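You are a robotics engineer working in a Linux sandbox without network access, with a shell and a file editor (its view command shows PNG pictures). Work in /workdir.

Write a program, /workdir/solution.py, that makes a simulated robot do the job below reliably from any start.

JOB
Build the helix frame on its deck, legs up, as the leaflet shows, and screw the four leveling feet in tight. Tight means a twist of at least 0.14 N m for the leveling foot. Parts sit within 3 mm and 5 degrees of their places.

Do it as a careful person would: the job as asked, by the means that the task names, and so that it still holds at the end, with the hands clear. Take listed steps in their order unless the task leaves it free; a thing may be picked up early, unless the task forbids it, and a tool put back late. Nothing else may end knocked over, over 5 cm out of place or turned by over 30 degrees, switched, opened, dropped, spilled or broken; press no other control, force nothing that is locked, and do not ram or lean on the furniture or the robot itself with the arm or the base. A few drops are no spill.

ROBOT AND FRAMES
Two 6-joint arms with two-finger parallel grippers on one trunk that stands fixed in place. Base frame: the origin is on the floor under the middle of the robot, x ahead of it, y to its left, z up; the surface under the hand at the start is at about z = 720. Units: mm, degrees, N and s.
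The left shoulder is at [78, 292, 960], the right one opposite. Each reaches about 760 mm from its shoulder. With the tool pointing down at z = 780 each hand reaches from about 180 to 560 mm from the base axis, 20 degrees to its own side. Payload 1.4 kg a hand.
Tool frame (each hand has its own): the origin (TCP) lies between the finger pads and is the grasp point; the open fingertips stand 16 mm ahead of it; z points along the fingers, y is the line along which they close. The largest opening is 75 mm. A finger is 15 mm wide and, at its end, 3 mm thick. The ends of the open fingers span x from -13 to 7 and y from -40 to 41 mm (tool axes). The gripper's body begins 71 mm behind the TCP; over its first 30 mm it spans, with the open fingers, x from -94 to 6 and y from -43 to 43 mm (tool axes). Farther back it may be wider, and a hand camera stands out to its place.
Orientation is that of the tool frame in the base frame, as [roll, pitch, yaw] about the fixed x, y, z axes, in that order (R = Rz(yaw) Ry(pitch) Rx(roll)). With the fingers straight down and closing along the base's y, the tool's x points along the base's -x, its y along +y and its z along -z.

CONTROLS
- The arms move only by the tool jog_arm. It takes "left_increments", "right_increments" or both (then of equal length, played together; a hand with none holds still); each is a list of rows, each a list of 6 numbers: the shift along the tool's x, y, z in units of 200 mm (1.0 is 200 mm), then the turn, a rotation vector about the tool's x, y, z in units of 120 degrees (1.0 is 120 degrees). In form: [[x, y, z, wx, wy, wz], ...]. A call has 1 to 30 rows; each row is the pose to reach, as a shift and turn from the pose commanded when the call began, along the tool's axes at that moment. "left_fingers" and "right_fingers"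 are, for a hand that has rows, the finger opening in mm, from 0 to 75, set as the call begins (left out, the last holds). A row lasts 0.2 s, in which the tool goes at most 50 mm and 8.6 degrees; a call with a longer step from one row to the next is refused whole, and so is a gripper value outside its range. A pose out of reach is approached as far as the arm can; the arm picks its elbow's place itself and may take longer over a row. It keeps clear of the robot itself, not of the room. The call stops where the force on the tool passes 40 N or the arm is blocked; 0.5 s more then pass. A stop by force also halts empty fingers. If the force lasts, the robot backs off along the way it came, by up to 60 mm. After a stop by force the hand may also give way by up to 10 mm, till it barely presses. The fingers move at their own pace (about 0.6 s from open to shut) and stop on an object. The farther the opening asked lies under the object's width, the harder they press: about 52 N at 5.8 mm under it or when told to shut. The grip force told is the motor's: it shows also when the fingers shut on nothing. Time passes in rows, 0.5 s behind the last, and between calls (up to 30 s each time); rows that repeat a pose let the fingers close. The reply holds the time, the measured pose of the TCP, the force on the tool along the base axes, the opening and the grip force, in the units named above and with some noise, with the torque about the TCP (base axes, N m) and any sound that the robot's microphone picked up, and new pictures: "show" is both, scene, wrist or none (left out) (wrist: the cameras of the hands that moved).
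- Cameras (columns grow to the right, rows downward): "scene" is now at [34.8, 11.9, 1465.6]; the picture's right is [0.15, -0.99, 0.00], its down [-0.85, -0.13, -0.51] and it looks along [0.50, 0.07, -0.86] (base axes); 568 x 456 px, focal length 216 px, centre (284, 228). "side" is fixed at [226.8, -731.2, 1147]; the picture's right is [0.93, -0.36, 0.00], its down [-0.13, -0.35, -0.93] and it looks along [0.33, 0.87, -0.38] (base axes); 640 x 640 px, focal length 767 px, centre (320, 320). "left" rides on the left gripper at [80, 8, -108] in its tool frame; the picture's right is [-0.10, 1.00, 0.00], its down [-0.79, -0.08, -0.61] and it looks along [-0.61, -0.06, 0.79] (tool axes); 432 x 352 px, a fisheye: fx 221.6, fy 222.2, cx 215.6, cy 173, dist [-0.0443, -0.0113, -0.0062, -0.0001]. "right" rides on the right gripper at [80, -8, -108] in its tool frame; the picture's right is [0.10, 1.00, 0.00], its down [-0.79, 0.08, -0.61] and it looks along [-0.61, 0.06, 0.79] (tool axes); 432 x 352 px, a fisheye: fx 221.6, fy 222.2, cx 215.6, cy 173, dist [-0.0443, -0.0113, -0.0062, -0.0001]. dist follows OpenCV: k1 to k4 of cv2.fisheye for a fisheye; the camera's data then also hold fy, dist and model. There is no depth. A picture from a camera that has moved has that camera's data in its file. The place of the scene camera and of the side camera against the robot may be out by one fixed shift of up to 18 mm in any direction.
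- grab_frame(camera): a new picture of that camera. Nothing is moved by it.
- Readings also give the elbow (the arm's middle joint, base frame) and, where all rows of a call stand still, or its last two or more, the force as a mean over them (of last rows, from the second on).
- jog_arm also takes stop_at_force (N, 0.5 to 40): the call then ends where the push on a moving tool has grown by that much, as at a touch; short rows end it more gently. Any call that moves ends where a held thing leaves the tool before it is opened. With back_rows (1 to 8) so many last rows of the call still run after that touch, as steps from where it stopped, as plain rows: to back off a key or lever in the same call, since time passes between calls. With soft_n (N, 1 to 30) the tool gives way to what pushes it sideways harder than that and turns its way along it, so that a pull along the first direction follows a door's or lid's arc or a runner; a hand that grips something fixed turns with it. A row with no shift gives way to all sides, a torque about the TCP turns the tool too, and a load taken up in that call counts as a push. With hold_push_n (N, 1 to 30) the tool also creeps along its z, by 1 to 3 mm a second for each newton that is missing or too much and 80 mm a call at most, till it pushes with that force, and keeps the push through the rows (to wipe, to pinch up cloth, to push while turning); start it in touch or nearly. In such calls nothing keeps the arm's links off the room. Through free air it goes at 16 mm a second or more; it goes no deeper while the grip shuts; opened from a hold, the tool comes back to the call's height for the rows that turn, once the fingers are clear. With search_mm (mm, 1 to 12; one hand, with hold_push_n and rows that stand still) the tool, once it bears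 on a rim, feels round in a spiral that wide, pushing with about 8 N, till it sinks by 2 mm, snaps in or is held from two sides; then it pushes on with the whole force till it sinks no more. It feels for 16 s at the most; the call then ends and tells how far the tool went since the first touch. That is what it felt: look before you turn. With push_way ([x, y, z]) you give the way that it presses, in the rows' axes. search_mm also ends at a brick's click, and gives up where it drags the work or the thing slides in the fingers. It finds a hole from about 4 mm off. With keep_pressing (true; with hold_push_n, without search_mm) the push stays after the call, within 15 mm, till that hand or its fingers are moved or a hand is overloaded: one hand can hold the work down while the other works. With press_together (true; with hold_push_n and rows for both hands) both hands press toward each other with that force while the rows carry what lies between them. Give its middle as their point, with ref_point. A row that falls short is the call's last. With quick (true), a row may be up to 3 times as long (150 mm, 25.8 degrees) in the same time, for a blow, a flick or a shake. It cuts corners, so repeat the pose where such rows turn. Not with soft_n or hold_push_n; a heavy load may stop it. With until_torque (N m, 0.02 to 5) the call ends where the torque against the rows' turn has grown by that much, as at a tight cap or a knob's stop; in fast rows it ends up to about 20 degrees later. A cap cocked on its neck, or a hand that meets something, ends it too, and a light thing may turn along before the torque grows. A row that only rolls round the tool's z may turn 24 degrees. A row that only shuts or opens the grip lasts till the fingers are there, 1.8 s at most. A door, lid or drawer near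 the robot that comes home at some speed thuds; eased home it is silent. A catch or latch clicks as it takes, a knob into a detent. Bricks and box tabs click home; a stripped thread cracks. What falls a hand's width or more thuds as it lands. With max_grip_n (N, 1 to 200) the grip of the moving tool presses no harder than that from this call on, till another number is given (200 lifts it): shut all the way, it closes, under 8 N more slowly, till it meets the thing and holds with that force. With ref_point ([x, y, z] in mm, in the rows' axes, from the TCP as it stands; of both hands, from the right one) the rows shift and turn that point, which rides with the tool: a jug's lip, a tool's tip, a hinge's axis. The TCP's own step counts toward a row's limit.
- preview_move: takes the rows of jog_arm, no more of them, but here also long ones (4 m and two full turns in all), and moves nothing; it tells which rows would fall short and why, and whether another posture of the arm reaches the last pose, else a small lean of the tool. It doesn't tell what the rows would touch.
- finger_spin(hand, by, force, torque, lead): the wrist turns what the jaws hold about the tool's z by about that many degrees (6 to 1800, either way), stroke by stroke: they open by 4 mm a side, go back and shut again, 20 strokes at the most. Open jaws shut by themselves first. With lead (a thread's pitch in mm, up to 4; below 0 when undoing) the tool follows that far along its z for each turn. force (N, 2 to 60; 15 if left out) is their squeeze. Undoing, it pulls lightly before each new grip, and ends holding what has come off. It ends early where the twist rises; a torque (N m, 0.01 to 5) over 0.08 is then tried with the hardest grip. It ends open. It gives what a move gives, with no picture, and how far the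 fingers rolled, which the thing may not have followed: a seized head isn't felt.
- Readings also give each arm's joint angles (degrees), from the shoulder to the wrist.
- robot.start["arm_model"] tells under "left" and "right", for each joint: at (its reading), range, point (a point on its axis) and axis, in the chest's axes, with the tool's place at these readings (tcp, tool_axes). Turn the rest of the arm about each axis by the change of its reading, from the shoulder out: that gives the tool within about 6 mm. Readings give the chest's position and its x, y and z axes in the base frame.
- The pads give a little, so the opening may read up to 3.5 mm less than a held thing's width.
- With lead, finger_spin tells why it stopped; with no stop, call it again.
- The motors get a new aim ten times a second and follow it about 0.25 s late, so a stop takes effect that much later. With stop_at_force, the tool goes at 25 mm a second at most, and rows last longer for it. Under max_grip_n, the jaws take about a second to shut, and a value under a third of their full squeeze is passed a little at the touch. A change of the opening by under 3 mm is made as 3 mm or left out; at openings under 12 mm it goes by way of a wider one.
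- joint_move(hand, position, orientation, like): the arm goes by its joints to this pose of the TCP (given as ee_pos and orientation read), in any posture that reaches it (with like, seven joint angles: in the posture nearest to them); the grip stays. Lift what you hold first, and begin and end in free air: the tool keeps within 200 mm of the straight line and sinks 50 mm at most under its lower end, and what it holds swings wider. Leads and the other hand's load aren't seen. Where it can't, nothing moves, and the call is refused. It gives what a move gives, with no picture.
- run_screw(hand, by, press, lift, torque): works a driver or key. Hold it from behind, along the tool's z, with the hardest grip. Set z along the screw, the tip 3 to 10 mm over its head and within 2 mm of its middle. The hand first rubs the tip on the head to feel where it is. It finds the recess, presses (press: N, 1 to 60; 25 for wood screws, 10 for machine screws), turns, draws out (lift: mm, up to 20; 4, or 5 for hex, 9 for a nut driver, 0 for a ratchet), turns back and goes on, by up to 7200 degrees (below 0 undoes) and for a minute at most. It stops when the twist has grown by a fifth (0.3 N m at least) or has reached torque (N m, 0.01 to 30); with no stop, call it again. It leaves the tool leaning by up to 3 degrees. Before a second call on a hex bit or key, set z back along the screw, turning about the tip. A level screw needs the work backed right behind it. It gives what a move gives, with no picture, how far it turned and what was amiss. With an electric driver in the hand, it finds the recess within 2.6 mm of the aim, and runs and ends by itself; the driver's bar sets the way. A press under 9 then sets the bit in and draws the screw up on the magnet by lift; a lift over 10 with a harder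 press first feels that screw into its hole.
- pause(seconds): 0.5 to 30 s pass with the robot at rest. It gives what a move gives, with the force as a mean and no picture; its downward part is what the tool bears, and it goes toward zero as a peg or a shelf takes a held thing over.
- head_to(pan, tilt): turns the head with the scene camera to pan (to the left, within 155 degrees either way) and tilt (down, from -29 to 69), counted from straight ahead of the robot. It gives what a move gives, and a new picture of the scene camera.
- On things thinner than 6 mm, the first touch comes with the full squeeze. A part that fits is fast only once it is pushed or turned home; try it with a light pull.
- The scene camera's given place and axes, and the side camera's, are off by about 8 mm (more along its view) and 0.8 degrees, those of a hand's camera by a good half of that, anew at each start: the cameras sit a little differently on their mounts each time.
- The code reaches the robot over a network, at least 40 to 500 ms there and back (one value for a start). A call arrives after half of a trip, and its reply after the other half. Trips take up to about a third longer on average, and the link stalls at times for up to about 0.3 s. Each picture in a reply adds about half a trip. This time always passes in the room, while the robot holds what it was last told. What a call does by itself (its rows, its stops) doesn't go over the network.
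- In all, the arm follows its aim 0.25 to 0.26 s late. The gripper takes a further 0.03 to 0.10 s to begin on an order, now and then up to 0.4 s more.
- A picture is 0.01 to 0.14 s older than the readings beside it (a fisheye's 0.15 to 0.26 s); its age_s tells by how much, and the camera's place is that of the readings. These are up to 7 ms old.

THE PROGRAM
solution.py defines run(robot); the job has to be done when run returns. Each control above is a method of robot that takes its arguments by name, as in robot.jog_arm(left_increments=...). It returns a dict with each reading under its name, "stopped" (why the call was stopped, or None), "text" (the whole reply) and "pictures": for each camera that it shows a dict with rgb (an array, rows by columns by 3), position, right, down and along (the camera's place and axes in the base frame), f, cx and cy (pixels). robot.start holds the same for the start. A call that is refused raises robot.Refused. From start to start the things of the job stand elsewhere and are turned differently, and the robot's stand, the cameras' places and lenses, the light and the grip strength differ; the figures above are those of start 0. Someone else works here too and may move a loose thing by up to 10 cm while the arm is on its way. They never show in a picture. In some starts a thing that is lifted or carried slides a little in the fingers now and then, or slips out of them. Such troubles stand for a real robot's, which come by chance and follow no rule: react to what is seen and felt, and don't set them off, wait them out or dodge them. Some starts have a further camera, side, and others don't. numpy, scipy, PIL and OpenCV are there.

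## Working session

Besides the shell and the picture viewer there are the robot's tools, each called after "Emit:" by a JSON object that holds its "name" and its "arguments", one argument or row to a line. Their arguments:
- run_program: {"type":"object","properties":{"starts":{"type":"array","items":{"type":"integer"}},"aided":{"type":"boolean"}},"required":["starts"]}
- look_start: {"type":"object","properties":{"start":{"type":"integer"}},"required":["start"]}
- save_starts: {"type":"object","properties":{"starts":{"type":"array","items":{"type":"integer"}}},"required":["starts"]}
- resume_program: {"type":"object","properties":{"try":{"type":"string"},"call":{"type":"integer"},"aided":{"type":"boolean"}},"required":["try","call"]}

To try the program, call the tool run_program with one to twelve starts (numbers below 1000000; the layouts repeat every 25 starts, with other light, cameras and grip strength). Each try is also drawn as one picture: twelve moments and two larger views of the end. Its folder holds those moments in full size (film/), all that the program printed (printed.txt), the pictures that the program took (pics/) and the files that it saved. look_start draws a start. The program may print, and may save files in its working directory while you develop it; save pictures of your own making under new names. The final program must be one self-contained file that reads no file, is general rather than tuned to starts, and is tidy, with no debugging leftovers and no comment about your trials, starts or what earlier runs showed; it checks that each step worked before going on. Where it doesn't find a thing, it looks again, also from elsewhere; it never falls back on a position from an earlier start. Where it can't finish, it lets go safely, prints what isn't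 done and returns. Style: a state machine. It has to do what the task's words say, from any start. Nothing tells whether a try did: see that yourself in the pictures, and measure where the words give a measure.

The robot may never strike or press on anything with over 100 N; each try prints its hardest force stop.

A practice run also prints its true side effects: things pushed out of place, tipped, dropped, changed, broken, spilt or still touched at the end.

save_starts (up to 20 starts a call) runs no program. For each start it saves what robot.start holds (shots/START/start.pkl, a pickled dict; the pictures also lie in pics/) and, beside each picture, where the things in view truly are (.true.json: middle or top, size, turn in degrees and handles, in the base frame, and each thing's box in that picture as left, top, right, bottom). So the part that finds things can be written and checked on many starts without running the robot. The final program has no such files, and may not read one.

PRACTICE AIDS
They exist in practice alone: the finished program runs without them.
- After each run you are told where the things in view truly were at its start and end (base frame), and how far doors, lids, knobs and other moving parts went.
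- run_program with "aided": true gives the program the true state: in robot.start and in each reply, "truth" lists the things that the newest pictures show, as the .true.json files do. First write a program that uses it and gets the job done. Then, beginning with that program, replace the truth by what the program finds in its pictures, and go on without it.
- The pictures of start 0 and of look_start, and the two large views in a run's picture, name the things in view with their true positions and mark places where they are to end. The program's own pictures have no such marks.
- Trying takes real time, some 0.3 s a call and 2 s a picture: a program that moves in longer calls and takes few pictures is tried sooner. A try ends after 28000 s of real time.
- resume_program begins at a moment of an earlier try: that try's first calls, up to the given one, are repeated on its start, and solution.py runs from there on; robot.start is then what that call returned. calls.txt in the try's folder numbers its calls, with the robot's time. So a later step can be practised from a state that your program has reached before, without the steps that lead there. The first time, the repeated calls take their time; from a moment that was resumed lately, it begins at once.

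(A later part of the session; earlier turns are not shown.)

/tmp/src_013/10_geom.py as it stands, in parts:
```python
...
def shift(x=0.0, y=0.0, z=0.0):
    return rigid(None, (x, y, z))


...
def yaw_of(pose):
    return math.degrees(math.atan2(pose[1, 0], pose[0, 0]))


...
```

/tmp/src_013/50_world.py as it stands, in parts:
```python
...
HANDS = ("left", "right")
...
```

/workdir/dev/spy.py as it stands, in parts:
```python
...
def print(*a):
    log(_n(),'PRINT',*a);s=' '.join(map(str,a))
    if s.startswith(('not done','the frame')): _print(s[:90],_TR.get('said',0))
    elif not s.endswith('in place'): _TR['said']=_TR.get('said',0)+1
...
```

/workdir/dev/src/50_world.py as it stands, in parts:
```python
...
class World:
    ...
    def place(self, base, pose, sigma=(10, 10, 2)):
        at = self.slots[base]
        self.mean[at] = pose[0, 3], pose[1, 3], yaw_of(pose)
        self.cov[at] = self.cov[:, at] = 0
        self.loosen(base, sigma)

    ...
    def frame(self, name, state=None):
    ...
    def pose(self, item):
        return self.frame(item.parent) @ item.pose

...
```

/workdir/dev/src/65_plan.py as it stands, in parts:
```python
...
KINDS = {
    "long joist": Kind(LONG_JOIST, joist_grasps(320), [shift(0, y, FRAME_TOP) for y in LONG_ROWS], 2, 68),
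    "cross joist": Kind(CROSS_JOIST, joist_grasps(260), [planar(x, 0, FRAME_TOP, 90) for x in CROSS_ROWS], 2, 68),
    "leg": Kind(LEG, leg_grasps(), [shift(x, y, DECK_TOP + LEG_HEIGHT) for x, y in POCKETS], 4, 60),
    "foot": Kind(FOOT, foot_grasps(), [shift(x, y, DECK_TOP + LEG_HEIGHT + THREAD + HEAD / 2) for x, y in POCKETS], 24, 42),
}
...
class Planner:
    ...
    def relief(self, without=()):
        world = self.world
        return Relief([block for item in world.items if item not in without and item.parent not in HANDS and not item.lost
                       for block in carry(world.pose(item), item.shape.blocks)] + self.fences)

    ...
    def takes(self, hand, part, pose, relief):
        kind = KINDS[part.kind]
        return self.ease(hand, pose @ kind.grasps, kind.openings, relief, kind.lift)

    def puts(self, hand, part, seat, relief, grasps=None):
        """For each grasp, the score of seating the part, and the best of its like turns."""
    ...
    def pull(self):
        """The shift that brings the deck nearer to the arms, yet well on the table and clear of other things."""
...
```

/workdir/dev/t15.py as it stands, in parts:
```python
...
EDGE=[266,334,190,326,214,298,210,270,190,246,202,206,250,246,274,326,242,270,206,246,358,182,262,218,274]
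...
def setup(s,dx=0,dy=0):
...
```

```bash
cd /workdir/dev && cat src/10_geom.py src/25_parts.py src/40_kin.py
```

```text
import collections
import functools
import itertools
import math

import cv2
import numpy as np
from scipy import ndimage
from scipy.spatial import cKDTree, distance
from scipy.spatial.transform import Rotation

# ---------------------------------------------------------------- geometry

EX, EY, EZ = np.eye(3)


def rot(vector):
    """Rotation matrix of a rotation vector given in degrees."""
    return cv2.Rodrigues(np.radians(np.asarray(vector, float)))[0]


def rotvec(matrix):
    """Rotation vector, in degrees, of a rotation matrix."""
    m = matrix
    v = np.array([m[2, 1] - m[1, 2], m[0, 2] - m[2, 0], m[1, 0] - m[0, 1]]) / 2
    sine, cosine = norm(v), (np.trace(m) - 1) / 2
    if sine < 1e-6:
        return np.degrees(v if cosine > 0 else cv2.Rodrigues(np.ascontiguousarray(m))[0].ravel())
    return v / sine * math.degrees(math.atan2(sine, cosine))


def from_euler(angles):
    return rot(angles[2] * EZ) @ rot(angles[1] * EY) @ rot(angles[0] * EX)


def to_euler(m):
    return np.degrees([math.atan2(m[2, 1], m[2, 2]), -math.asin(np.clip(m[2, 0], -1, 1)), math.atan2(m[1, 0], m[0, 0])])


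def norm(v):
    return math.sqrt(float(np.dot(v, v)))


def unit(v):
    return np.asarray(v, float) / (norm(v) + 1e-12)


def rigid(matrix=None, place=(0, 0, 0)):
    pose = np.eye(4)
    if matrix is not None:
        pose[:3, :3] = matrix
    pose[:3, 3] = place
    return pose


def shift(x=0.0, y=0.0, z=0.0):
    return rigid(None, (x, y, z))


def turn(x=0.0, y=0.0, z=0.0):
    return rigid(rot((x, y, z)))


def planar(x, y, z, yaw):
    return rigid(rot((0, 0, yaw)), (x, y, z))


def twist(six):
    return rigid(rot(six[3:6]), six[:3])


def inv(pose):
    return rigid(pose[:3, :3].T, -pose[:3, :3].T @ pose[:3, 3])


def carry(pose, points):
    return np.asarray(points, float) @ pose[:3, :3].T + pose[:3, 3]


def gap(start, goal):
    """Shift and turn from one pose to another, along the axes that both are given in."""
    return np.r_[goal[:3, 3] - start[:3, 3], rotvec(goal[:3, :3] @ start[:3, :3].T)]


def nudge(pose, six):
    """The pose shifted, and turned about its own origin, along the outer axes."""
    return rigid(rot(six[3:6]) @ pose[:3, :3], pose[:3, 3] + six[:3])


def between(start, goal, share):
    return nudge(start, gap(start, goal) * share)


def yaw_of(pose):
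    return math.degrees(math.atan2(pose[1, 0], pose[0, 0]))


def wrap(angle, period=360.0):
    return (angle + period / 2) % period - period / 2


def carry_all(poses, points):
    """The points under each of many poses."""
    return points @ np.swapaxes(poses[..., :3, :3], -1, -2) + poses[..., None, :3, 3]


def aligned(pose, axis):
    """The pose, turned the shortest way till its z lies along axis."""
    hinge = np.cross(pose[:3, 2], axis)
    angle = math.degrees(math.atan2(norm(hinge), pose[:3, 2] @ axis))
    return nudge(pose, np.r_[0, 0, 0, (unit(hinge) if norm(hinge) > 1e-6 else pose[:3, 0]) * angle])


def down(place, yaw=0.0, tilt=0.0):
    """A tool pose with the fingers pointing down, tilted about their closing line."""
    return rigid(rot((0, 0, yaw)) @ rot((0, 180 - tilt, 0)), place)


def square_up(matrix):
    u, _, vt = np.linalg.svd(np.asarray(matrix, float))
    return u @ vt
# ---------------------------------------------------------------- the parts of the kit

TABLE = 720.0
DECK_TOP = 9.0
FRAME_TOP = DECK_TOP + 40
LONG_ROWS, CROSS_ROWS = (-105.0, 0.0, 105.0), (-135.0, 0.0, 135.0)
POCKETS = [(x, y) for x in (-118.0, 118.0) for y in (-88.0, 88.0)]
LEG_HEIGHT, LEG_WIDTH = 100.0, 24.0
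JOIST_WIDTH = 9.0
RACK_FLOOR = 6.0
HEAD, HEAD_RADIUS, STUD, STUD_RADIUS = 13.5, 15.0, 12.0, 4.0  # a foot's origin is the middle of its head
THREAD = 5.0  # how high a foot stands over its seat before it is turned


def top_edges(points, along, face):
    return face[:, 2] > 0.5


def make_deck():
    boxes = [box(span(0, 330), span(0, 270), (0, DECK_TOP))]
    for i, j in itertools.product((1, -1), repeat=2):
        boxes += [box((i * 96.5, i * 105.5), (j * 66.5, j * 99), (DECK_TOP, 41)),
                  box((i * 105.5, i * 129), (j * 66.5, j * 75.5), (DECK_TOP, 41))]
    slots = [box(span(x, 30.4), span(y, 9.3), (-1, DECK_TOP + 0.01)) for x in (-60, 60) for y in LONG_ROWS]
    return Shape(boxes, slots, 3.0, lambda p: np.where(p[:, 2:] < 20, ORANGE, (0, 0.6, 0.8)), top_edges)


def make_joist(long):
    """A joist along x, with the origin in the middle of its top. Among other wood only its top shows well."""
    thick = span(0, JOIST_WIDTH)
    if long:
        boxes = [box(span(0, 320), thick, (-40, 0))] + [box(span(x, 30), thick, (-47, -40)) for x in (-60, 60)]
        notches = [box(span(x, 9.6), (-6, 6), (-20, 1)) for x in CROSS_ROWS]
    else:
        boxes = [box(span(0, 260), thick, (-40, 0))]
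        notches = [box(span(x, 9.6), (-6, 6), (-41, -20)) for x in LONG_ROWS]
    joist = Shape(boxes, notches, 3.0, keep=lambda points, along, face: points[:, 2] > -0.1)
    joist.whole = Shape(boxes, notches, 3.0)
    return joist


def make_leg():
    """A leg with the origin in the middle of its top, where a grey insert with a dark hole sits."""
    leg = Shape([box(span(0, LEG_WIDTH), span(0, LEG_WIDTH), (-LEG_HEIGHT, 0))], step=2.5)
    leg.signed[:] = False
    leg.add_ring(9.2, (-0.6, 0, 0.8))
    leg.add_ring(4.15, np.negative(LIGHT))
    return leg


DECK, LEG = make_deck(), make_leg()
LONG_JOIST, CROSS_JOIST = make_joist(True), make_joist(False)
FOOT = Shape([box(span(0, a), span(0, b), span(0, HEAD)) for a, b in ((30, 12), (23, 23), (12, 30))]
             + [box(span(0, 2 * STUD_RADIUS), span(0, 2 * STUD_RADIUS), (-HEAD / 2 - STUD, 0))],
             keep=lambda p, along, face: np.zeros(len(p), bool))
JOIST_RACK = Shape([box(span(0, 340), span(0, 250), (0, RACK_FLOOR))], step=5.0, tint=ORANGE, keep=top_edges,
                   extras=[box(span(x, 20), span(0, 250), (0, 28)) for x in (-90, 90)])
LEG_RACK = Shape([box(span(0, 280), span(0, 200), (0, RACK_FLOOR)),
                  box(span(0, 260), span(-50, 50), (RACK_FLOOR, 22)),
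                  box(span(0, 260), span(50, 24), (RACK_FLOOR, 22))],
                 step=4.0, tint=lambda p: np.where(p[:, 2:] < 10, ORANGE, LIGHT), keep=top_edges)
JOIST_BERTHS = [("long joist" if i < 3 else "cross joist", shift(0, 42 * i - 105, 55)) for i in range(6)]
LEG_BERTHS = [shift(x, -50, RACK_FLOOR + LEG_HEIGHT) for x in (-105, -35, 35, 105)]

# ---------------------------------------------------------------- the gripper

FINGER_Z = [-52, -45, -30, -15, -10, -5, 5, 14]
FINGER_THICKNESS = [23.85, 21.3, 15.0, 8.65, 7.0, 6.2, 4.4, 2.75]
FINGER_FRONT = 6.5


def make_finger(side):
    """What the hand's camera sees of a finger's outline, with the pad at y = 0."""
    z = np.arange(13.5, -52, -1.5)
    outer = np.c_[z * 0 + FINGER_FRONT, side * np.interp(z, FINGER_Z, FINGER_THICKNESS), z]
    back = np.linspace((-12.7, 0, 6), (-27.8, 0, -16), 22)
    tip = np.linspace((FINGER_FRONT, side * 0.6, 14.6), (FINGER_FRONT, side * 1.4, 14.6), 3)
    lines = [(outer, EX, side * EY), (back, -side * EY, (-0.82, 0, 0.57)), (tip, EX, EZ)]
    along = np.vstack([np.gradient(line, axis=0) for line, _, _ in lines])
    face, flank = (np.vstack([np.tile(entry[i], (len(entry[0]), 1)) for entry in lines]) for i in (1, 2))
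    along /= np.linalg.norm(along, axis=1)[:, None]
    return Outline(np.vstack([outer, back, tip]), along, face, flank, (-0.7, -0.55, -0.4), black=True)


FINGERS = {side: make_finger(side) for side in (1, -1)}


def make_hand_points():
    """Points on the surface of one finger (pad at y = 0, outer side toward +y) and of the body."""
    z = np.array([16, 12, 7, 2, -4, -10, -17, -24, -31, -38, -44, -50, -60, -70])
    back = np.interp(z, [-70, -60, -48, -42, -30, -16, 6, 16], [-55, -102, -102, -80, -55, -33, -15, -8])
    thick = np.interp(z, FINGER_Z, FINGER_THICKNESS)
    finger = [(x, y, h) for h, b, t in zip(z, back, thick)
              for x in np.linspace(7, b, 2 + int((7 - b) / 10)) for y in np.linspace(0, t, 2 + int(t / 10))]
    body = [(x, y, h) for x in np.linspace(-94, 6, 6) for y in np.linspace(-46, 46, 6) for h in (-71, -100)]
    camera = [(x, y, h) for x in (72, 90, 108) for y in (-24, 0, 24) for h in (-98, -132)]
    stalk = [(x, 0, -116) for x in (10, 30, 50)]
    wrist = [(-44 + 32 * math.cos(a), 32 * math.sin(a), h) for a in np.arange(8) * math.pi / 4
             for h in (-125, -155, -190)]
    return np.array(finger, float), np.array(body + camera + stalk + wrist, float)


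FINGER_POINTS, BODY_POINTS = make_hand_points()
HAND_CORNERS = np.array([(x, side * y, z) for side in (1, -1) for x, y, z in (
    (7, 28, 16), (-10, 28, 16), (7, 48, -50), (-102, 48, -48), (-94, 46, -100), (108, 24, -98), (108, 24, -132))], float)


def hand_points(opening):
    finger = FINGER_POINTS + (0, opening / 2, 0)
    return np.vstack([finger, finger * (1, -1, 1), BODY_POINTS])


def mask_hand(view, tool, opening):
    """Takes the hand that carries the camera out of the usable part of its picture."""
    mask = np.zeros(view.usable.shape, np.uint8)
    finger = FINGER_POINTS + (0, opening / 2, 0)
    body = np.array([(x, y, z) for x in (8, -94) for y in np.linspace(-52, 52, 5) for z in (-64, -150)])
    for points in (finger, finger * (1, -1, 1), body):
        pixels = view.pixels(carry(tool, points))
        cv2.fillConvexPoly(mask, cv2.convexHull(np.rint(pixels).astype(np.int32)), 1)
    view.open = view.inside & (cv2.dilate(mask, np.ones((5, 5), np.uint8)) == 0)
    view.usable = view.usable & view.open


def mask_arm(view, joints, tool, opening):
    """Takes an arm that stands between the camera and the table out of the usable part of a picture."""
    limbs = np.vstack([np.linspace(a, b, 12) for a, b in zip(joints[:4], joints[1:5])])
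    hand = carry(tool, hand_points(opening))
    points = carry(inv(view.pose), np.vstack([limbs, hand]))
    radii = np.r_[np.full(len(limbs), 50), np.where(hand_points(opening)[:, 2] > -65, 5, 14)]
    mask = np.zeros(view.usable.shape, np.uint8)
    depths = points[:, 2] if view.dist is None else np.linalg.norm(points, axis=1) * (points[:, 2] > 0)
    for depth, pixel, radius in zip(depths, view.project(points), radii):
        if depth > 30:
            cv2.circle(mask, tuple(int(v) for v in pixel), math.ceil(view.focal[0] * radius / depth), 1, -1)
    view.usable, view.open = view.usable & (mask == 0), view.open & (mask == 0)
# ---------------------------------------------------------------- arm kinematics

JOINTS = [0, 1, 3, 4, 5, 6]  # of the seven readings, those that belong to real joints


class Chain:
    """Kinematics of one arm: a turning base, three hinges in one plane and a two-axis wrist."""

    def __init__(self, model, chest):
        self.at = np.array(model["at"])[JOINTS]
        self.axes = np.array([unit(model["axis"][i]) for i in JOINTS])
        self.points = np.array(model["point"])[JOINTS] + chest
        self.limits = np.array(model["range"])[JOINTS]
        self.home = rigid(square_up(np.array(model["tool_axes"]).T), np.array(model["tcp"]) + chest)
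        self.sign = round(self.axes[0, 2])
        tool, points, _ = self.links([0, 0, 90, 0, 90, 0])
        self.base = np.array([*points[0, :2], points[1, 2]])
        self.shoulder = points[1, 0] - points[0, 0]
        self.upper = points[2, 2] - points[1, 2]
        fore = points[3] - points[2]
        self.fore, self.crook = norm(fore), math.degrees(math.atan2(fore[2], fore[0]))
        self.wrist = points[4, 0] - points[3, 0]
        self.centre = carry(inv(tool), [points[4, 0], points[3, 1], points[3, 2]])

    def links(self, angles):
        """The tool's pose, and a point and the axis of each joint."""
        pose, points, axes = np.eye(4), [], []
        for point, axis, angle in zip(self.points, self.axes, np.asarray(angles) - self.at):
            points.append(carry(pose, point))
            axes.append(pose[:3, :3] @ axis)
            matrix = rot(axis * angle)
            pose = pose @ rigid(matrix, point - matrix @ point)
        return pose @ self.home, np.array(points), np.array(axes)

    def pose(self, angles):
        return self.links(angles)[0]

    def jacobian(self, angles):
        tool, points, axes = self.links(angles)
        return np.vstack([np.radians(np.cross(axes, tool[:3, 3] - points)).T, axes.T])

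    def sharpen(self, angles, pose):
        """The coarsely rounded joint readings, refined by the tool's pose as read."""
        jacobian = self.jacobian(angles)
        return angles + np.linalg.solve(jacobian.T @ jacobian + np.eye(6), jacobian.T @ gap(self.pose(angles), pose))

    def weight(self, angles):
        """Roughly the torque, in N m, that the arm's own weight puts on each joint."""
        tool, points, axes = self.links(angles)
        centres = np.array([points[0], (points[1] + points[2]) / 2, (points[2] + points[3]) / 2,
                            (points[3] + points[4]) / 2, points[5], carry(tool, (-44, 0, -85))])
        mass = np.triu(np.tile([0, 1.5, 1.0, 0.45, 0.4, 0.6], (6, 1)))
        lever = mass @ centres - mass.sum(1)[:, None] * points
        return 9.81e-3 * (lever[:, 0] * axes[:, 1] - lever[:, 1] * axes[:, 0])

    def solve(self, poses):
        """Joint angles for tool poses, and the length of arm that is left to stretch."""
        x, y, z = np.moveaxis(poses[..., :3, :3] @ self.centre + poses[..., :3, 3] - self.base, -1, 0)
        swing = np.arctan2(y, x)
        c, s = np.cos(swing)[..., None], np.sin(swing)[..., None]
        ahead, aside = c * poses[..., 0, :3] + s * poses[..., 1, :3], c * poses[..., 1, :3] - s * poses[..., 0, :3]
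        dip = np.arctan2(-poses[..., 2, 2], ahead[..., 2])
        side = np.arcsin(np.clip(aside[..., 2], -1, 1))
        roll = np.arctan2(aside[..., 0], aside[..., 1])
        out = np.hypot(x, y) - self.shoulder - self.wrist * np.cos(dip)
        up = z + self.wrist * np.sin(dip)
        stretch = np.hypot(out, up)
        cosine = (stretch ** 2 - self.upper ** 2 - self.fore ** 2) / (2 * self.upper * self.fore)
        bend = np.arccos(np.clip(cosine, -1, 1))
        lean = np.arctan2(out, up) - np.arctan2(self.fore * np.sin(bend), self.upper + self.fore * np.cos(bend))
        angles = np.stack([self.sign * swing, lean, bend, dip - lean - bend, -self.sign * side, self.sign * roll], -1)
        return np.degrees(angles) + (0, 0, self.crook, 90 - self.crook, 90, 0), self.upper + self.fore - stretch

    def room(self, angles, spare):
        """How far, roughly in degrees, a posture is from limits and awkward ones (below 0: out of reach)."""
        ends = np.minimum(angles - self.limits[:, 0], self.limits[:, 1] - angles).min(-1)
        return np.minimum(np.minimum(ends, spare / 2), 72 - abs(angles[..., 4] - 90))
```

```bash
cd /workdir/dev && cat mock.py; cat src/60_arm.py src/62_relief.py src/70_screw.py
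```

```text
"""kinematic mock: perfect arms and perfect sight; checks row limits and collisions.  python3 mock.py LAYOUTS"""
from devlib import *
import devlib,time,types,traceback,t15
G=devlib.__dict__
class Mock:
    class Refused(Exception): pass
    def __init__(s,n):
        s.start=pickle.load(open(f'/workdir/shots/{n}/start.pkl','rb'));s.layout=n
        s.ch={h:Chain(s.start['arm_model'][h],np.array(s.start['chest position'])) for h in HANDS}
        s.q={h:np.array(s.start[h+'_joint angles'])[JOINTS] for h in HANDS};s.op={h:75. for h in HANDS}
        s.P={h:s.ch[h].pose(s.q[h]) for h in HANDS};s.t=0;s.n=0;s.turned=0;s.tq=0;s.state='';s.hits={};s.pics=0
    def reply(s,show=None):
        r={'stopped':None,'text':'','clock':s.t,'pictures':{}};s.n+=1;s.t+=.8
        for h in HANDS:
            P=s.P[h];r.update({h+'_ee_pos':P[:3,3],h+'_orientation':to_euler(P[:3,:3]),h+'_joint angles':np.insert(s.q[h],2,0),h+'_opening':s.op[h],h+'_torque':[0,0,s.tq],h+'_contact_force':np.zeros(3),h+'_grasp_force':0})
        return r
    def check(s,h,qs):
        W=s.job.world
        if not s.job.planner.fences: return
        part=s.job.route.part if s.job.route else None
        R=s.job.planner.relief([part])
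        for q in qs:
            T=W.tool(h,q);pts=carry(T,hand_points(s.op[h]));a=R.above(pts,-2).min()
            if a<-1 and s.state!='draw_deck' and (s.caller=='travel' or s.state not in('seat','let_go') and a<-4): s.hits[s.state+' hand']=min(s.hits.get(s.state+' hand',0),round(a))
            held=W.held(h)
            if held and s.caller=='travel':
                a=R.above(carry(T@held.pose,held.shape.skin),-2).min()
                if a<3: s.hits[s.state+' part']=min(s.hits.get(s.state+' part',9),round(a))
            o=other(h);d=cKDTree(carry(W.tool(o,s.q[o]),hand_points(s.op[o]))).query(pts)[0].min()
            if d<15 and s.caller=='travel': s.hits[s.state+' arms']=min(s.hits.get(s.state+' arms',99),round(d))
    def joint_move(s,hand,position,orientation,like):
        s.q[hand]=np.array(like)[JOINTS];s.P[hand]=s.ch[hand].pose(s.q[hand]);s.t+=1;return s.reply()
    def grab_frame(s,camera): s.pics+=1;return s.reply()
    def head_to(s,**k): return s.reply()
    def pause(s,seconds): s.t+=seconds;return s.reply()
    def jog_arm(s,quick=False,show=None,**k):
        f=sys._getframe(2);s.caller=f.f_code.co_name;s.pics+=bool(show)
        for h in HANDS:
            rows=k.get(h+'_increments')
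            if rows is None: continue
            assert 1<=len(rows)<=30
            P0=s.P[h];last=P0;qs=[]
            if h+'_fingers' in k:
                o=k[h+'_fingers'];assert 0<=o<=75,o
                if o==0:
                    part=s.job.route.part if s.job.route else None
                    if s.state=='draw_deck': o=9
                    else:
                        kind=KINDS[part.kind];T=inv(s.job.world.pose(part))@s.job.world.tool(h)
                        o=kind.widths[np.linalg.norm(kind.grasps-T,axis=(1,2)).argmin()]-1
                s.op[h]=o
            for r in rows:
                P=P0@rigid(rot(np.array(r[3:])*120),np.array(r[:3])*200);g=gap(last,P);m=3 if quick else 1
                assert norm(g[:3])<=50*m and norm(g[3:])<=8.6*m,g
                if s.state=='screw' and s.op[h]<35: s.turned-=g[5]
                last=P;q,sp=s.ch[h].solve(P);qs.append(q);s.t+=.2
                if sp<0 or (q<s.ch[h].limits[:,0]).any() or (q>s.ch[h].limits[:,1]).any(): s.hits[s.state+' limit']=s.hits.get(s.state+' limit',0)+1
            s.check(h,qs[::2]);s.q[h]=qs[-1];s.P[h]=last
            s.tq=.6 if s.state=='screw' and s.turned>1440 and s.op[h]<35 else 0
        return s.reply()
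def patch():
    def view(self,reply,camera): return types.SimpleNamespace(camera=camera,pose=self.frame(camera+' camera'))
    def measure(self,views,free=None,wide=False):
        return types.SimpleNamespace(sound=True,views=views,share=collections.defaultdict(lambda:1.),amount=collections.defaultdict(lambda:300.))
    World.view=view;World.measure=measure;World.accept=lambda s,f:f
    def locate(view,base,items,*a):
        W=M[0].job.world
        if M[0].n>20: return W.frame(base),1.
        return dict(zip(BASES,t15.truth_frames(M[0].layout)))[base],1.
    G['locate']=locate;G['table_edge']=lambda v,d:t15.EDGE[M[0].layout]
    def feet():
        W=M[0].job.world;F=M[0].job.parts('foot')
        if F: M[0].feet=[W.pose(f) for f in F if f.seat is None and f.parent not in HANDS] or M[0].feet
        else: M[0].feet=getattr(M[0],'feet',None) or [planar(*t['centre'],t['yaw']*1.0)@turn(y=t['tilt'])@shift(z=6 if t['tilt']!=48 else 3) for t in things(M[0].layout) if 'foot' in t['name']]
        return M[0].feet
    G['dark_spots']=lambda v,r,c:[p[:3,3] for p in feet()]
    def lying(v,r,c,sp):
        P=min(feet(),key=lambda p:norm(p[:3,3]-c)).copy();t=np.degrees(np.arccos(P[2,2].clip(-1,1)))
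        if 100<t<115:
            P=aligned(P,unit(unit(P[:3,2]*(1,1,0))-.07*EZ));P[:3,3]=resting(r)(P[None,:3,3],P[None,:3,2])[0][0]
        return P,1.
    G['fit_lying_foot']=lying
    G['fit_foot']=lambda v,c,a,*r:(aligned(shift(*c),a),1.)
    for name in 'survey find_feet draw_deck choose take hand_over bring seat let_go screw finish set_down inspect search'.split():
        if hasattr(Job,name):
            def wrapit(o,name):
                def f(self):
                    M[0].state=name;M[0].turned=0
                    if name=='take': r=self.route;M[0].txt+=f" {r.part.kind[0] if r.part.kind!='leg' else 'g'}{r.hand[0].upper()}{'t' if r.rest is not None else 'p' if r.passed else 'r' if r.stop!=r.seat else ''}{r.score:.0f}"
                    return o(self)
                return f
            setattr(Job,name,wrapit(getattr(Job,name),name))
M=[None]
if __name__=='__main__':
    patch()
    for n in map(int,sys.argv[1:]):
        m=M[0]=Mock(n);m.txt='';said=[];G['print']=lambda *a:said.append(' '.join(map(str,a)))
        t=time.process_time();m.job=Job(m)
        try: m.job.run()
        except Exception: said.append(traceback.format_exc()[-900:])
        sys.stdout.write(f"{n} t={m.t:.0f} calls={m.n} pics={m.pics} cpu={time.process_time()-t:.0f}{m.txt} {m.hits} {[x for x in said if not x.endswith(('in place','anew')) and not x.startswith(BASES) and 'is built' not in x][:4]}\n");sys.stdout.flush()
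# ---------------------------------------------------------------- moving an arm

SHAKE = np.array([0.3, 1.2, -1.1, 1.0, 0.6, 0.7])  # a swing, in degrees, that just frees each joint from its friction
DRAG = np.array([0.25, 0.9, 0.3, 0.55, 0.5, 0.35])  # how far friction holds each joint behind its aim
CALM = [*np.linspace(1.6, 0.6, 13), 0]  # swings that die away


class Arm:
    """Sends rows to one arm, and keeps track of the joint angles that its motors aim at."""

    def __init__(self, robot, world, hand):
        self.robot, self.world, self.hand = robot, world, hand
        self.chain = world.chains[hand]
        self.aim, self.synced = world.angles[hand], None
        self.droop = np.array([0, -0.08, -0.25, 0.15, 0, 0])
        self.reply = robot.start

    @property
    def angles(self):
        return self.world.angles[self.hand]

    @property
    def tool(self):
        return self.world.tool(self.hand)

    @property
    def opening(self):
        return self.world.openings[self.hand]

    @property
    def sure(self):
        """Whether the aim is known exactly: a stop of either arm resets it to where the tool is."""
        return self.synced == self.world.stops and abs(self.aim - self.angles).max() < 2.5

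    def take(self, reply):
        self.reply = reply
        self.world.read(reply)
        if reply["stopped"]:
            self.aim = self.angles
        return reply

    def jump(self, angles):
        """A move by the joints in free air, after which the aim is known exactly."""
        pose = self.chain.pose(angles)
        reply = self.robot.joint_move(hand=self.hand, position=pose[:3, 3].tolist(),
                                      orientation=to_euler(pose[:3, :3]).tolist(), like=np.insert(angles, 2, 0).tolist())
        self.aim, self.synced = angles, self.world.stops
        return self.take(reply)

    def rows(self, aims):
        back = inv(self.chain.pose(self.aim))
        steps = [back @ self.chain.pose(aim) for aim in aims]
        return [[*(step[:3, 3] / 200).tolist(), *(rotvec(step[:3, :3]) / 120).tolist()] for step in steps]

    def spaced(self, aims, most):
        """The aims, with more between them wherever a step would exceed most (mm, degrees)."""
        out, last = [], self.aim
        for aim in aims:
            for count in itertools.count(1):
                poses = [self.chain.pose(q) for q in np.linspace(last, aim, count + 1)]
                steps = np.array([gap(a, b) for a, b in zip(poses, poses[1:])]).reshape(-1, 2, 3)
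                if (np.linalg.norm(steps, axis=2) < most).all():
                    break
            out += list(np.linspace(last, aim, count + 1)[1:])
            last = aim
        return out

    def play(self, aims, fingers=None, show=False, **options):
        aims = self.spaced(aims, (44, 20 if options.get("quick") else 8.2))
        if fingers is not None:
            options[self.hand + "_fingers"] = float(fingers)
        for first in range(0, len(aims), 30):
            part = aims[first:first + 30]
            if show and first + 30 >= len(aims):
                options["show"] = "wrist"
            options[self.hand + "_increments"] = self.rows(part)
            reply = self.robot.jog_arm(**options)
            self.aim = part[-1]
            if self.take(reply)["stopped"]:
                break
        return self.reply

    def aims(self, poses):
        return [self.world.readings(self.hand, pose) + self.droop for pose in poses]

    def shaken(self, poses, sizes=1.2):
        """Aims that swing about these poses, so that friction leaves no joint behind."""
        sizes = np.broadcast_to(sizes, len(poses)) * (-1) ** np.arange(len(poses))
        return [aim + SHAKE * size for aim, size in zip(self.aims(poses), sizes)]

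    def led(self, poses):
        """Aims that run ahead of these poses by as much as friction holds each joint back."""
        aims = np.array(self.aims(poses))
        return list(aims + DRAG * np.tanh(np.gradient(aims, axis=0) / 0.15))

    def line(self, goal, step=12.0, start=None):
        """An even number of poses along the straight way from the tool, or from start, to goal."""
        start = self.tool if start is None else start
        way = gap(start, goal)
        count = 2 * max(1, math.ceil(max(norm(way[:3]) / step, norm(way[3:]) / 5) / 2))
        return [nudge(start, way * (k + 1) / count) for k in range(count)]

    def slide(self, goal, step=8.0, **options):
        """Goes straight to a pose, shaking itself free of friction, and stands still there."""
        line = self.line(goal, step)
        return self.play(self.shaken(line + [goal] * 2, [1.2] * len(line) + [0, 0]), **options)

    def settle(self, goal, step=6.0, **options):
        """Goes straight to a pose in free air, comes to rest on it, and learns how far the arm droops there."""
        line = self.line(goal, step) if norm(gap(self.tool, goal)[:3]) > step else []
        reply = self.play(self.shaken(line + [goal] * len(CALM), [1.2] * len(line) + CALM), **options)
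        miss = self.world.readings(self.hand, goal) - self.angles
        if abs(miss).max() < 1.0:
            self.droop = self.droop + 0.35 * miss
        return reply

    def reach(self, goal, near=1.5, tries=3, **options):
        """Settles again and again, aiming against its miss, till it is near a pose. Returns the miss in mm."""
        bias = np.zeros(6)
        for _ in range(tries):
            stopped = self.settle(nudge(goal, bias), **options)["stopped"]
            miss = gap(self.tool, goal)
            if stopped or norm(miss[:3]) < near:
                break
            bias += 0.4 * miss
        return norm(miss[:3])

    def relax(self):
        """Takes the aim back to where the tool is, so that it neither pushes nor pulls."""
        return self.play(self.shaken([self.tool] * 5, [1.2, 1.0, 0.8, 0.6, 0]))

    def grip(self, opening, **options):
        return self.play([self.aim] * 3, fingers=opening, **options)

    def torque(self, point):
        """The torque, in N m, that acts on the tool about the plumb line through a point."""
        lever = (self.tool[:3, 3] - point) / 1000
        return self.reply[self.hand + "_torque"][2] + np.cross(lever, self.reply[self.hand + "_contact_force"])[2]
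# ---------------------------------------------------------------- obstacles

class Relief:
    """The height of whatever stands on each spot of the table."""

    LOW, CELL, SIZE = np.array([-100.0, -850.0]), 2.0, (550, 850)

    def __init__(self, blocks):
        self.heights = np.full(self.SIZE, TABLE, np.float32)
        self.widened = {0: self.heights}
        for block in sorted(blocks, key=lambda block: block[:, 2].max()):
            outline = np.rint((block[:, 1::-1] - self.LOW[::-1]) * 16 / self.CELL).astype(np.int32)
            cv2.fillConvexPoly(self.heights, cv2.convexHull(outline), float(block[:, 2].max()), shift=4)

    def above(self, points, margin=0):
        """How high each point is over the things under it, these being widened by margin."""
        if margin not in self.widened:
            disc = cv2.getStructuringElement(cv2.MORPH_ELLIPSE, (2 * round(abs(margin) / self.CELL) + 1,) * 2)
            self.widened[margin] = (cv2.dilate if margin > 0 else cv2.erode)(self.heights, disc)
        cell = np.clip(np.rint((points[..., :2] - self.LOW) / self.CELL), 0, np.array(self.SIZE) - 1).astype(int)
        return points[..., 2] - self.widened[margin][cell[..., 0], cell[..., 1]]


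def fences(deck, joist_rack):
    """Blocks that keep the hands off the robot's own plate and shoulders, the leaflet behind the deck and the wall."""
    back = carry(deck, DECK.blocks[0])[:, 0].max() + 28
    left = carry(joist_rack, JOIST_RACK.blocks[0])[:, 1].max() + 90
    boxes = [box((-100, 145), span(0, 820), (TABLE, 865)), box((-100, 1000), (max(left, 440), 850), (TABLE, 1500))]
    boxes += [box((-100, 120), span(y, 120), (TABLE, 1050)) for y in (-300, 300)]
    boxes += [box((back + 0.4 * h, 1000), span(deck[1, 3] - 30, 520), (TABLE, TABLE + h + 20)) for h in range(0, 280, 20)]
    return [corners(block) for block in boxes]
# ---------------------------------------------------------------- turning a foot

TURNS = 1440.0  # degrees that a foot takes to run down its thread


class Turner:
    """Turns the foot in a leg about its own axis with one hand; yaws falls clockwise over one stroke."""

    def __init__(self, arm, foot, leg, tilt, yaws):
        self.arm, self.foot, self.leg, self.tilt, self.yaws = arm, foot, leg, tilt, yaws
        self.yaw, self.idling = yaws[0], [0.05]

    @property
    def top(self):
        return self.arm.world.pose(self.leg)[:3, 3]

    @property
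    def grips(self):
        return abs(self.arm.opening - 2 * HEAD_RADIUS + 1.5) < 3.5 and not self.arm.reply["stopped"]

    @property
    def strain(self):
        """The twist, in N m, beyond what the wrist and the thread take while the foot runs freely."""
        return self.arm.torque(self.top) - np.median(self.idling)

    def tool(self, rise=0.0, yaw=None):
        height = HEAD / 2 + THREAD * max(0.0, 1 - self.foot.turned / TURNS) + 0.085 * self.tilt + rise
        return shift(*self.top + height * EZ) @ head_grasp(self.yaw if yaw is None else yaw, self.tilt, 3.5)

    def sweep(self, yaw, rise):
        yaws, self.yaw = np.linspace(self.yaw, yaw, 3 + int(abs(yaw - self.yaw) / 16)), yaw
        return self.arm.led([self.tool(rise, step) for step in yaws])[1:]

    def go_back(self, yaw):
        """Swings the open fingers to a yaw, and takes a picture there."""
        aims = self.sweep(yaw, 3)
        self.arm.play(aims + self.arm.shaken([self.tool()] * 9, [*np.linspace(1.5, 0.6, 8), 0]), show=True, quick=True)

    def turn(self, by):
        self.foot.turned += by
        aims = self.sweep(self.yaw - by, -2)
        self.arm.play(aims if by > 5 else aims[-1:], quick=True)

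    def release(self):
        self.arm.play(self.arm.shaken([shift(z=1.5) @ self.arm.tool] * 3, [1, 1, 0]), fingers=50)
```

```bash
cd /workdir/dev && cat t15.py | head -50; cat devlib.py | head -40; cat t24.py
```

```text
from devlib import *
import time
EDGE=[266,334,190,326,214,298,210,270,190,246,202,206,250,246,274,326,242,270,206,246,358,182,262,218,274]
def truth_frames(s):
    T=things(s);t=[t for t in T if t['name']=='frame deck'][0];D=planar(*t['centre'][:2],720,t['yaw'])
    J=np.array(sorted([t['centre'] for t in T if 'joist' in t['name'] and 'rack' not in t['name']],key=lambda c:c[1]));d=J[-1]-J[0]
    JR=planar(*J.mean(0)[:2],720,np.degrees(np.arctan2(-d[0],d[1])))
    L=np.array(sorted([t['centre'] for t in T if t['name']=='frame leg']));d=L[-1]-L[0]
    LR=planar(*L.mean(0)[:2],720,np.degrees(np.arctan2(d[1],d[0])))@shift(0,50)
    return D,JR,LR
def setup(s,dx=0,dy=0):
    W=World(pickle.load(open(f'/workdir/shots/{s}/start.pkl','rb')));D,JR,LR=truth_frames(s)
    W.place('deck',shift(dx,dy)@D);W.place('joist rack',JR);W.place('leg rack',LR)
    W.items=[Item('deck',DECK,'deck',np.eye(4)),Item('rack',JOIST_RACK,'joist rack',np.eye(4)),Item('rack',LEG_RACK,'leg rack',np.eye(4))]
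    W.items+=[Item(k,KINDS[k].shape,'joist rack',b) for k,b in JOIST_BERTHS]+[Item('leg',LEG,'leg rack',b) for b in LEG_BERTHS]
    for t in things(s):
        if 'foot' in t['name']:
            P=planar(*t['centre'],t['yaw']*1.0)@turn(y=t['tilt'])
            W.items.append(Item('foot',FOOT,'table',shift(z=-TABLE)@P@shift(z=6 if t['tilt']!=48 else 3)))
    P=Planner(W);P.fences=fences(D,JR);return W,P,D
def simulate(W,P):
    out=[]
    for name,kind in KINDS.items():
        parts=[i for i in W.items if i.kind==name];seats=list(range(len(kind.seats)));txt=''
        while parts:
            r=P.next_route(parts,seats)
            if r is None: txt+=f' FAIL{len(parts)}';break
            txt+=f" {r.hand[0].upper()}{'p' if r.passed else 'r' if r.stop!=r.seat else ''}{r.score:.0f}"
            r.part.parent,r.part.pose='deck',kind.seats[r.seat];parts.remove(r.part);seats.remove(r.seat)
        out.append(txt)
    return '|'.join(out)
def strokes(W):
    out=[]
    for S in KINDS['foot'].seats:
        T=np.array([W.frame('deck')@S@head_grasp(y,0) for y in range(0,360,10)])
        out.append(max((W.room(h,T)>7).sum()*10 for h in HANDS))
    return out
if __name__=='__main__':
  for s in map(int,sys.argv[1:]):
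    D=truth_frames(s)[0];dx=min(0,max(EDGE[s]+105,370)-D[0,3]);t=time.time()
    W,P,D=setup(s,dx);print(s,D[:2,3].round(),int(dx),simulate(W,P),strokes(W),round(time.time()-t))
import glob, json, pickle, os, sys
def source(skip=()):
    return '\n\n'.join(open(f).read() for f in sorted(glob.glob('/workdir/dev/src/*.py')) if os.path.basename(f)[:2] not in skip)
for _f in sorted(glob.glob('/workdir/dev/src/*.py')):
    exec(compile(open(_f).read(),_f,'exec'))
np.set_printoptions(precision=2,suppress=True,linewidth=170)
def loadpic(base):
    p=json.load(open(base+'.json')); p['rgb']=cv2.imread(base+'.png')[:,:,::-1].copy(); return p
def things(s):
    seen={}
    for f in sorted(glob.glob(f'/workdir/shots/{s}/pics/*.true.json')):
        for t in json.load(open(f))['things']: seen[(t['name'],tuple(t['centre']))]=t
    return list(seen.values())
def overlay(fit,v=0,sc=2):
    view=fit.views[v]
    im=cv2.resize(view.rgb[:,:,::-1],None,fx=sc,fy=sc,interpolation=cv2.INTER_CUBIC).copy()
    scene=fit.layout(fit.x)
    for k,t in fit.traces:
        if k!=v: continue
        uv=view.project(carry(scene[v][t.index][1],t.points))
        for p,g in zip(uv,t.good):
            c=np.rint((p+0.5)*sc-0.5).astype(int)
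            cv2.circle(im,(int(c[0]),int(c[1])),1,(0,200,0) if g else (255,0,255),-1)
    return im
def sheet(ims,cols,path='/tmp/a.png'):
    h=max(i.shape[0] for i in ims);w=max(i.shape[1] for i in ims)
    out=np.zeros((h*(-(-len(ims)//cols)),w*cols,3),np.uint8)
    for k,i in enumerate(ims): out[k//cols*h:k//cols*h+i.shape[0],k%cols*w:k%cols*w+i.shape[1]]=i
    cv2.imwrite(path,out)
def records(run):
    import glob
    d=run if os.path.isdir(str(run)) else glob.glob(f'/workdir/runs/{run}*')[0]
    out=[];f=open(d+'/rec.pkl','rb')
    while True:
        try: n,k,r=pickle.load(f)
        except Exception: break
        for p in (r.get('pictures') or {}).values(): p['rgb']=cv2.imdecode(p['rgb'],1)
        out.append((n,k,r))
    return out
from devlib import *
import re
from scipy.optimize import least_squares
O=pickle.load(open('/workdir/runs/015_start11/prev.pkl','rb'));R=pickle.load(open('/workdir/shots/11/start.pkl','rb'))
B=[];OK=[]
for h,P,q,t in O:
    m=re.search(r'\(row (\d+): ([^;]*); short by ([\d.]+)',t)
    if m and 'body' in m[2] and int(m[1])>1: k=int(m[1])-1;B.append(between(P[k],P[k-1],min(float(m[3])/10,1)))
    if not m: OK.append(P[24])
B=np.array(B);OK=np.array(OK)
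def clear(T,x,each=False):
    pts=carry_all(T,np.array([(x[0],0,x[1]),(x[2],0,x[3]),(-44,0,-166),(x[11],0,x[12])]));r=np.array([x[4],x[5],x[6],x[13]])
    plate=np.hypot(np.maximum(pts[...,0]-110,0),np.maximum(np.maximum(pts[...,2]-x[7],x[8]-pts[...,2]),0))
    col=np.hypot(pts[...,0],pts[...,1])-x[9]
    sh=np.hypot(np.hypot(pts[...,0]-60,abs(pts[...,1])-300),np.maximum(pts[...,2]-1000,0))-x[10]
    a=np.stack([plate,col,sh],-1)-r[:,None]
    return a.reshape(len(T),-1) if each else a.min((1,2))
best=None;rng=np.random.default_rng(0)
for k in range(60):
    x0=np.array([0,-10,-40,-80,70,100,60,860,700,80,50,40,-80,50.])+rng.normal(size=14)*20
    r=least_squares(lambda x:np.r_[clear(B,x),np.minimum(clear(OK,x),0),(x-x0)*.02],x0,loss='soft_l1',f_scale=3)
    if best is None or r.cost<best.cost: best=r
print(best.cost,best.x.round());print(np.sort(clear(B,best.x)).round());print(clear(OK,best.x).round());print(np.bincount(clear(B,best.x,True).argmin(1),minlength=12).reshape(4,3))
H=hand_points(75)
def clear2(T,x,H=H):
    pts=carry_all(T,H)
    plate=np.hypot(np.maximum(pts[...,0]-x[0],0),np.maximum(np.maximum(pts[...,2]-x[1],x[2]-pts[...,2]),0))
    return plate.min(1)-x[3]
res=[]
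for xf in (100,115,130):
  for zt in range(790,880,10):
    for zb in (700,760,zt-10):
        c=clear2(B,[xf,zt,zb,0]);res.append((np.percentile(c,90)-np.percentile(c,10),xf,zt,zb,np.percentile(c,[0,10,50,90,100]).round(),clear2(OK,[xf,zt,zb,0]).round()))
for r in sorted(res,key=lambda r:r[0])[:5]: print(r)
r=sorted(res,key=lambda r:r[0])[0];c=clear2(B,[*r[1:4],0])
for i in np.argsort(-c)[:8]: print(c[i].round(),B[i][:3,3].round(),carry(B[i],(90,0,-115)).round(),carry(B[i],(-44,0,-166)).round())
```

```bash
cd /workdir/dev && cat > t25.py <<'E'
from devlib import *
import t15
def prep(s):
    W,P,D=t15.setup(s);P.edge=t15.EDGE[s];way=P.pull();W.place('deck',shift(*way)@D);return W,P,way
if __name__=='__main__':
  for s in map(int,sys.argv[1:]):
    W,P,way=prep(s);D=W.frame('deck');txt=''
    for name in ('long joist','cross joist','leg'):
        parts=[i for i in W.items if i.kind==name];kind=KINDS[name];R=P.relief(parts)
        txt+=' | '+' '.join('/'.join(f"{max(-99,(P.puts(h,parts[0],k,R)[0]-kind.costs).max()):.0f}" for h in HANDS) for k in range(len(kind.seats)))
        txt+=' take '+' '.join('/'.join(f"{max(-99,(P.takes(h,p,W.pose(p),P.relief([p]))-kind.costs).max()):.0f}" for h in HANDS) for p in parts)
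        for k,p in enumerate(parts): p.parent,p.pose='deck',kind.seats[k]
    print(s,t15.EDGE[s],D[:2,3].round(),round(yaw_of(D)),way[:2].round(),txt)
E
python3 t25.py $(seq 0 24)
```

```text
0 266 [371.  50.] -87 [-132.    0.]  | 16/16 16/16 16/14 take 16/-99 16/-99 16/-99 | 16/-99 16/15 14/16 take 16/-99 16/-99 15/-99 | 16/13 16/-2 16/16 13/15 take 6/16 -99/16 -99/16 -99/13
1 334 [ 439. -107.] -5 [-99.  10.]  | -4/16 14/16 15/15 take 15/-1 15/-99 15/-99 | 15/16 13/16 -99/11 take 15/-99 15/-99 15/-99 | 13/16 16/16 -99/15 10/10 take -99/16 -99/15 -99/13 -99/-99
2 190 [345. -62.] -178 [-30.   0.]  | 16/16 16/16 8/16 take 16/14 16/-99 16/-99 | 13/14 15/16 -99/-99 take 16/-99 16/-99 16/-99 | 15/13 9/16 16/16 9/16 take -99/16 -99/16 -99/16 -99/16
3 326 [ 431. -114.] -92 [-118.    0.]  | 15/16 14/16 -99/15 take 14/9 14/4 15/-99 | 14/14 13/16 -99/16 take 15/-99 15/-99 15/-99 | 16/16 13/13 10/16 -99/16 take -99/16 -99/16 -99/13 -99/7
4 214 [345. -58.] -100 [-47.   0.]  | 13/16 16/16 14/16 take 16/11 16/-99 16/-99 | 16/14 15/16 -99/16 take 16/-99 16/-99 16/-99 | 16/16 15/13 15/16 4/16 take -99/16 -99/16 -99/16 -99/16
5 298 [403.  80.] -90 [-143.    0.]  | 16/16 16/15 15/12 take 16/-99 16/-99 16/-99 | 16/-99 16/14 14/16 take 15/-99 15/-99 15/-99 | 16/13 16/-99 16/16 13/14 take -99/16 -99/16 -99/16 -99/13
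6 210 [345.   3.] -91 [-102.    0.]  | 16/16 16/16 15/15 take 16/-0 16/-99 16/-99 | 16/10 16/16 11/16 take 16/-99 16/-99 16/-99 | 16/15 16/10 16/16 10/16 take 0/16 -99/16 -99/16 -99/16
7 270 [375. -44.] -88 [-144.    0.]  | 16/16 16/16 14/15 take 16/-99 16/-99 16/-99 | 16/14 15/16 -1/16 take 16/-99 16/-99 16/-99 | 16/16 16/13 13/16 3/16 take -99/16 -99/16 -99/16 -99/13
8 190 [ 345. -109.] -90 [-56.   0.]  | 16/16 15/16 13/16 take 16/14 16/14 16/0 | 16/16 14/16 -99/16 take 16/-99 16/-99 16/-99 | 16/16 15/15 13/16 -99/16 take -99/16 -99/16 -99/16 -99/16
9 246 [ 351. -111.] -175 [-118.    0.]  | 16/16 15/16 -99/16 take 16/13 16/9 16/-99 | 12/16 14/16 -99/-99 take 16/-99 16/-99 16/-99 | 13/15 -99/16 16/16 13/16 take -99/16 -99/16 -99/16 -99/16
10 202 [ 345. -117.] 8 [-63.   0.]  | -99/16 14/16 16/16 take 16/14 16/12 16/-99 | -99/-99 14/16 13/16 take 16/-99 16/-99 16/-99 | 12/16 16/16 -99/16 15/15 take -99/16 -99/16 -99/16 -99/16
11 206 [ 345. -101.] -89 [-127.    0.]  | 16/16 15/16 14/16 take 16/12 16/10 16/-1 | 16/16 14/16 -99/16 take 16/-99 16/-99 16/-99 | 16/16 15/15 13/16 -99/16 take -99/16 -99/16 -99/16 -99/16
12 250 [355.   0.] -90 [-135.    0.]  | 16/16 16/16 15/15 take 16/-99 16/-99 16/-99 | 16/10 16/16 10/16 take 16/-99 16/-99 16/-99 | 16/15 16/10 15/16 10/16 take -99/16 -99/16 -99/16 -99/13
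13 246 [351. -41.] 172 [-110.    0.]  | 16/16 16/16 14/16 take 16/-0 16/-99 16/-99 | 12/14 15/16 -99/-99 take 16/-99 16/-99 16/-99 | 15/13 10/16 16/16 16/16 take -99/16 -99/16 -99/16 -99/13
14 274 [379.  12.] -92 [-120.    0.]  | 16/16 16/16 14/14 take 16/-99 16/-99 16/-99 | 16/10 16/15 11/16 take 16/-99 16/-99 16/-99 | 16/15 16/10 15/16 10/16 take -99/16 -99/16 -99/16 -99/16
15 326 [431. -24.] 171 [-98.   0.]  | 16/14 15/16 14/16 take 15/-99 15/-99 15/-99 | -99/12 15/15 16/16 take 15/-99 15/-99 15/-99 | 13/1 -99/15 16/15 15/16 take -99/16 -99/16 -99/15 -99/13
16 242 [347.  -8.] -91 [-133.    0.]  | 16/16 16/16 15/15 take 16/-99 16/-99 16/-99 | 16/11 16/16 10/16 take 16/-99 16/-99 16/-99 | 16/16 16/10 15/16 10/16 take -99/16 -99/16 -99/16 -99/16
17 270 [510. -39.] -90 [0. 0.]  | 15/16 12/14 -99/-99 take 16/8 16/-99 16/-99 | 14/12 13/14 -99/14 take 16/-99 16/-99 16/-99 | 16/13 10/-99 10/16 -99/13 take -99/16 -99/16 -99/16 -99/13
18 206 [345.  50.] -90 [-45.   0.]  | 16/16 16/16 16/14 take 16/-99 16/-99 16/-99 | 16/1 16/15 14/16 take 16/-99 16/-99 16/-99 | 16/13 16/10 16/16 13/16 take 6/16 6/16 -99/16 -99/16
19 246 [351. -45.] -92 [-127.    0.]  | 16/16 16/16 14/16 take 16/9 16/-1 16/-99 | 16/14 15/16 -99/16 take 16/-99 16/-99 16/-99 | 16/16 16/13 15/16 10/16 take -99/16 -99/16 -99/15 -99/13
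20 358 [ 463. -106.] -89 [-113.    0.]  | 15/16 13/16 -99/6 take 14/1 15/-99 15/-99 | 14/14 12/15 -99/16 take 15/-99 15/-99 15/-99 | 16/16 10/10 10/16 -99/15 take -99/16 -99/15 -99/13 -99/-99
21 182 [345. -85.] 171 [-42.   0.]  | 16/16 16/16 -2/16 take 16/14 16/9 16/-99 | 10/15 15/16 -99/-99 take 16/-99 16/-99 16/-99 | 13/13 -99/16 16/16 6/16 take -99/16 -99/16 -99/16 -99/16
22 262 [ 367. -149.] -87 [-156.    0.]  | 15/16 14/16 12/16 take 16/13 16/12 16/8 | 16/16 6/16 -99/16 take 16/-99 16/-99 16/-99 | 16/16 13/15 10/16 -99/16 take -99/16 -99/16 -99/15 -99/13
23 218 [345.  52.] -89 [-116.    0.]  | 16/16 16/16 16/14 take 16/-99 16/-99 16/-99 | 16/1 16/15 14/16 take 16/-99 16/-99 16/-99 | 16/13 16/10 16/16 13/16 take 6/16 -0/16 -99/16 -99/16
24 274 [ 379. -150.] -90 [-113.    0.]  | 15/16 14/16 11/16 take 15/12 16/12 16/9 | 15/16 10/16 -99/16 take 16/2 16/-99 16/-99 | 16/16 13/15 10/16 -99/16 take -99/16 -99/16 -99/15 -99/13
```

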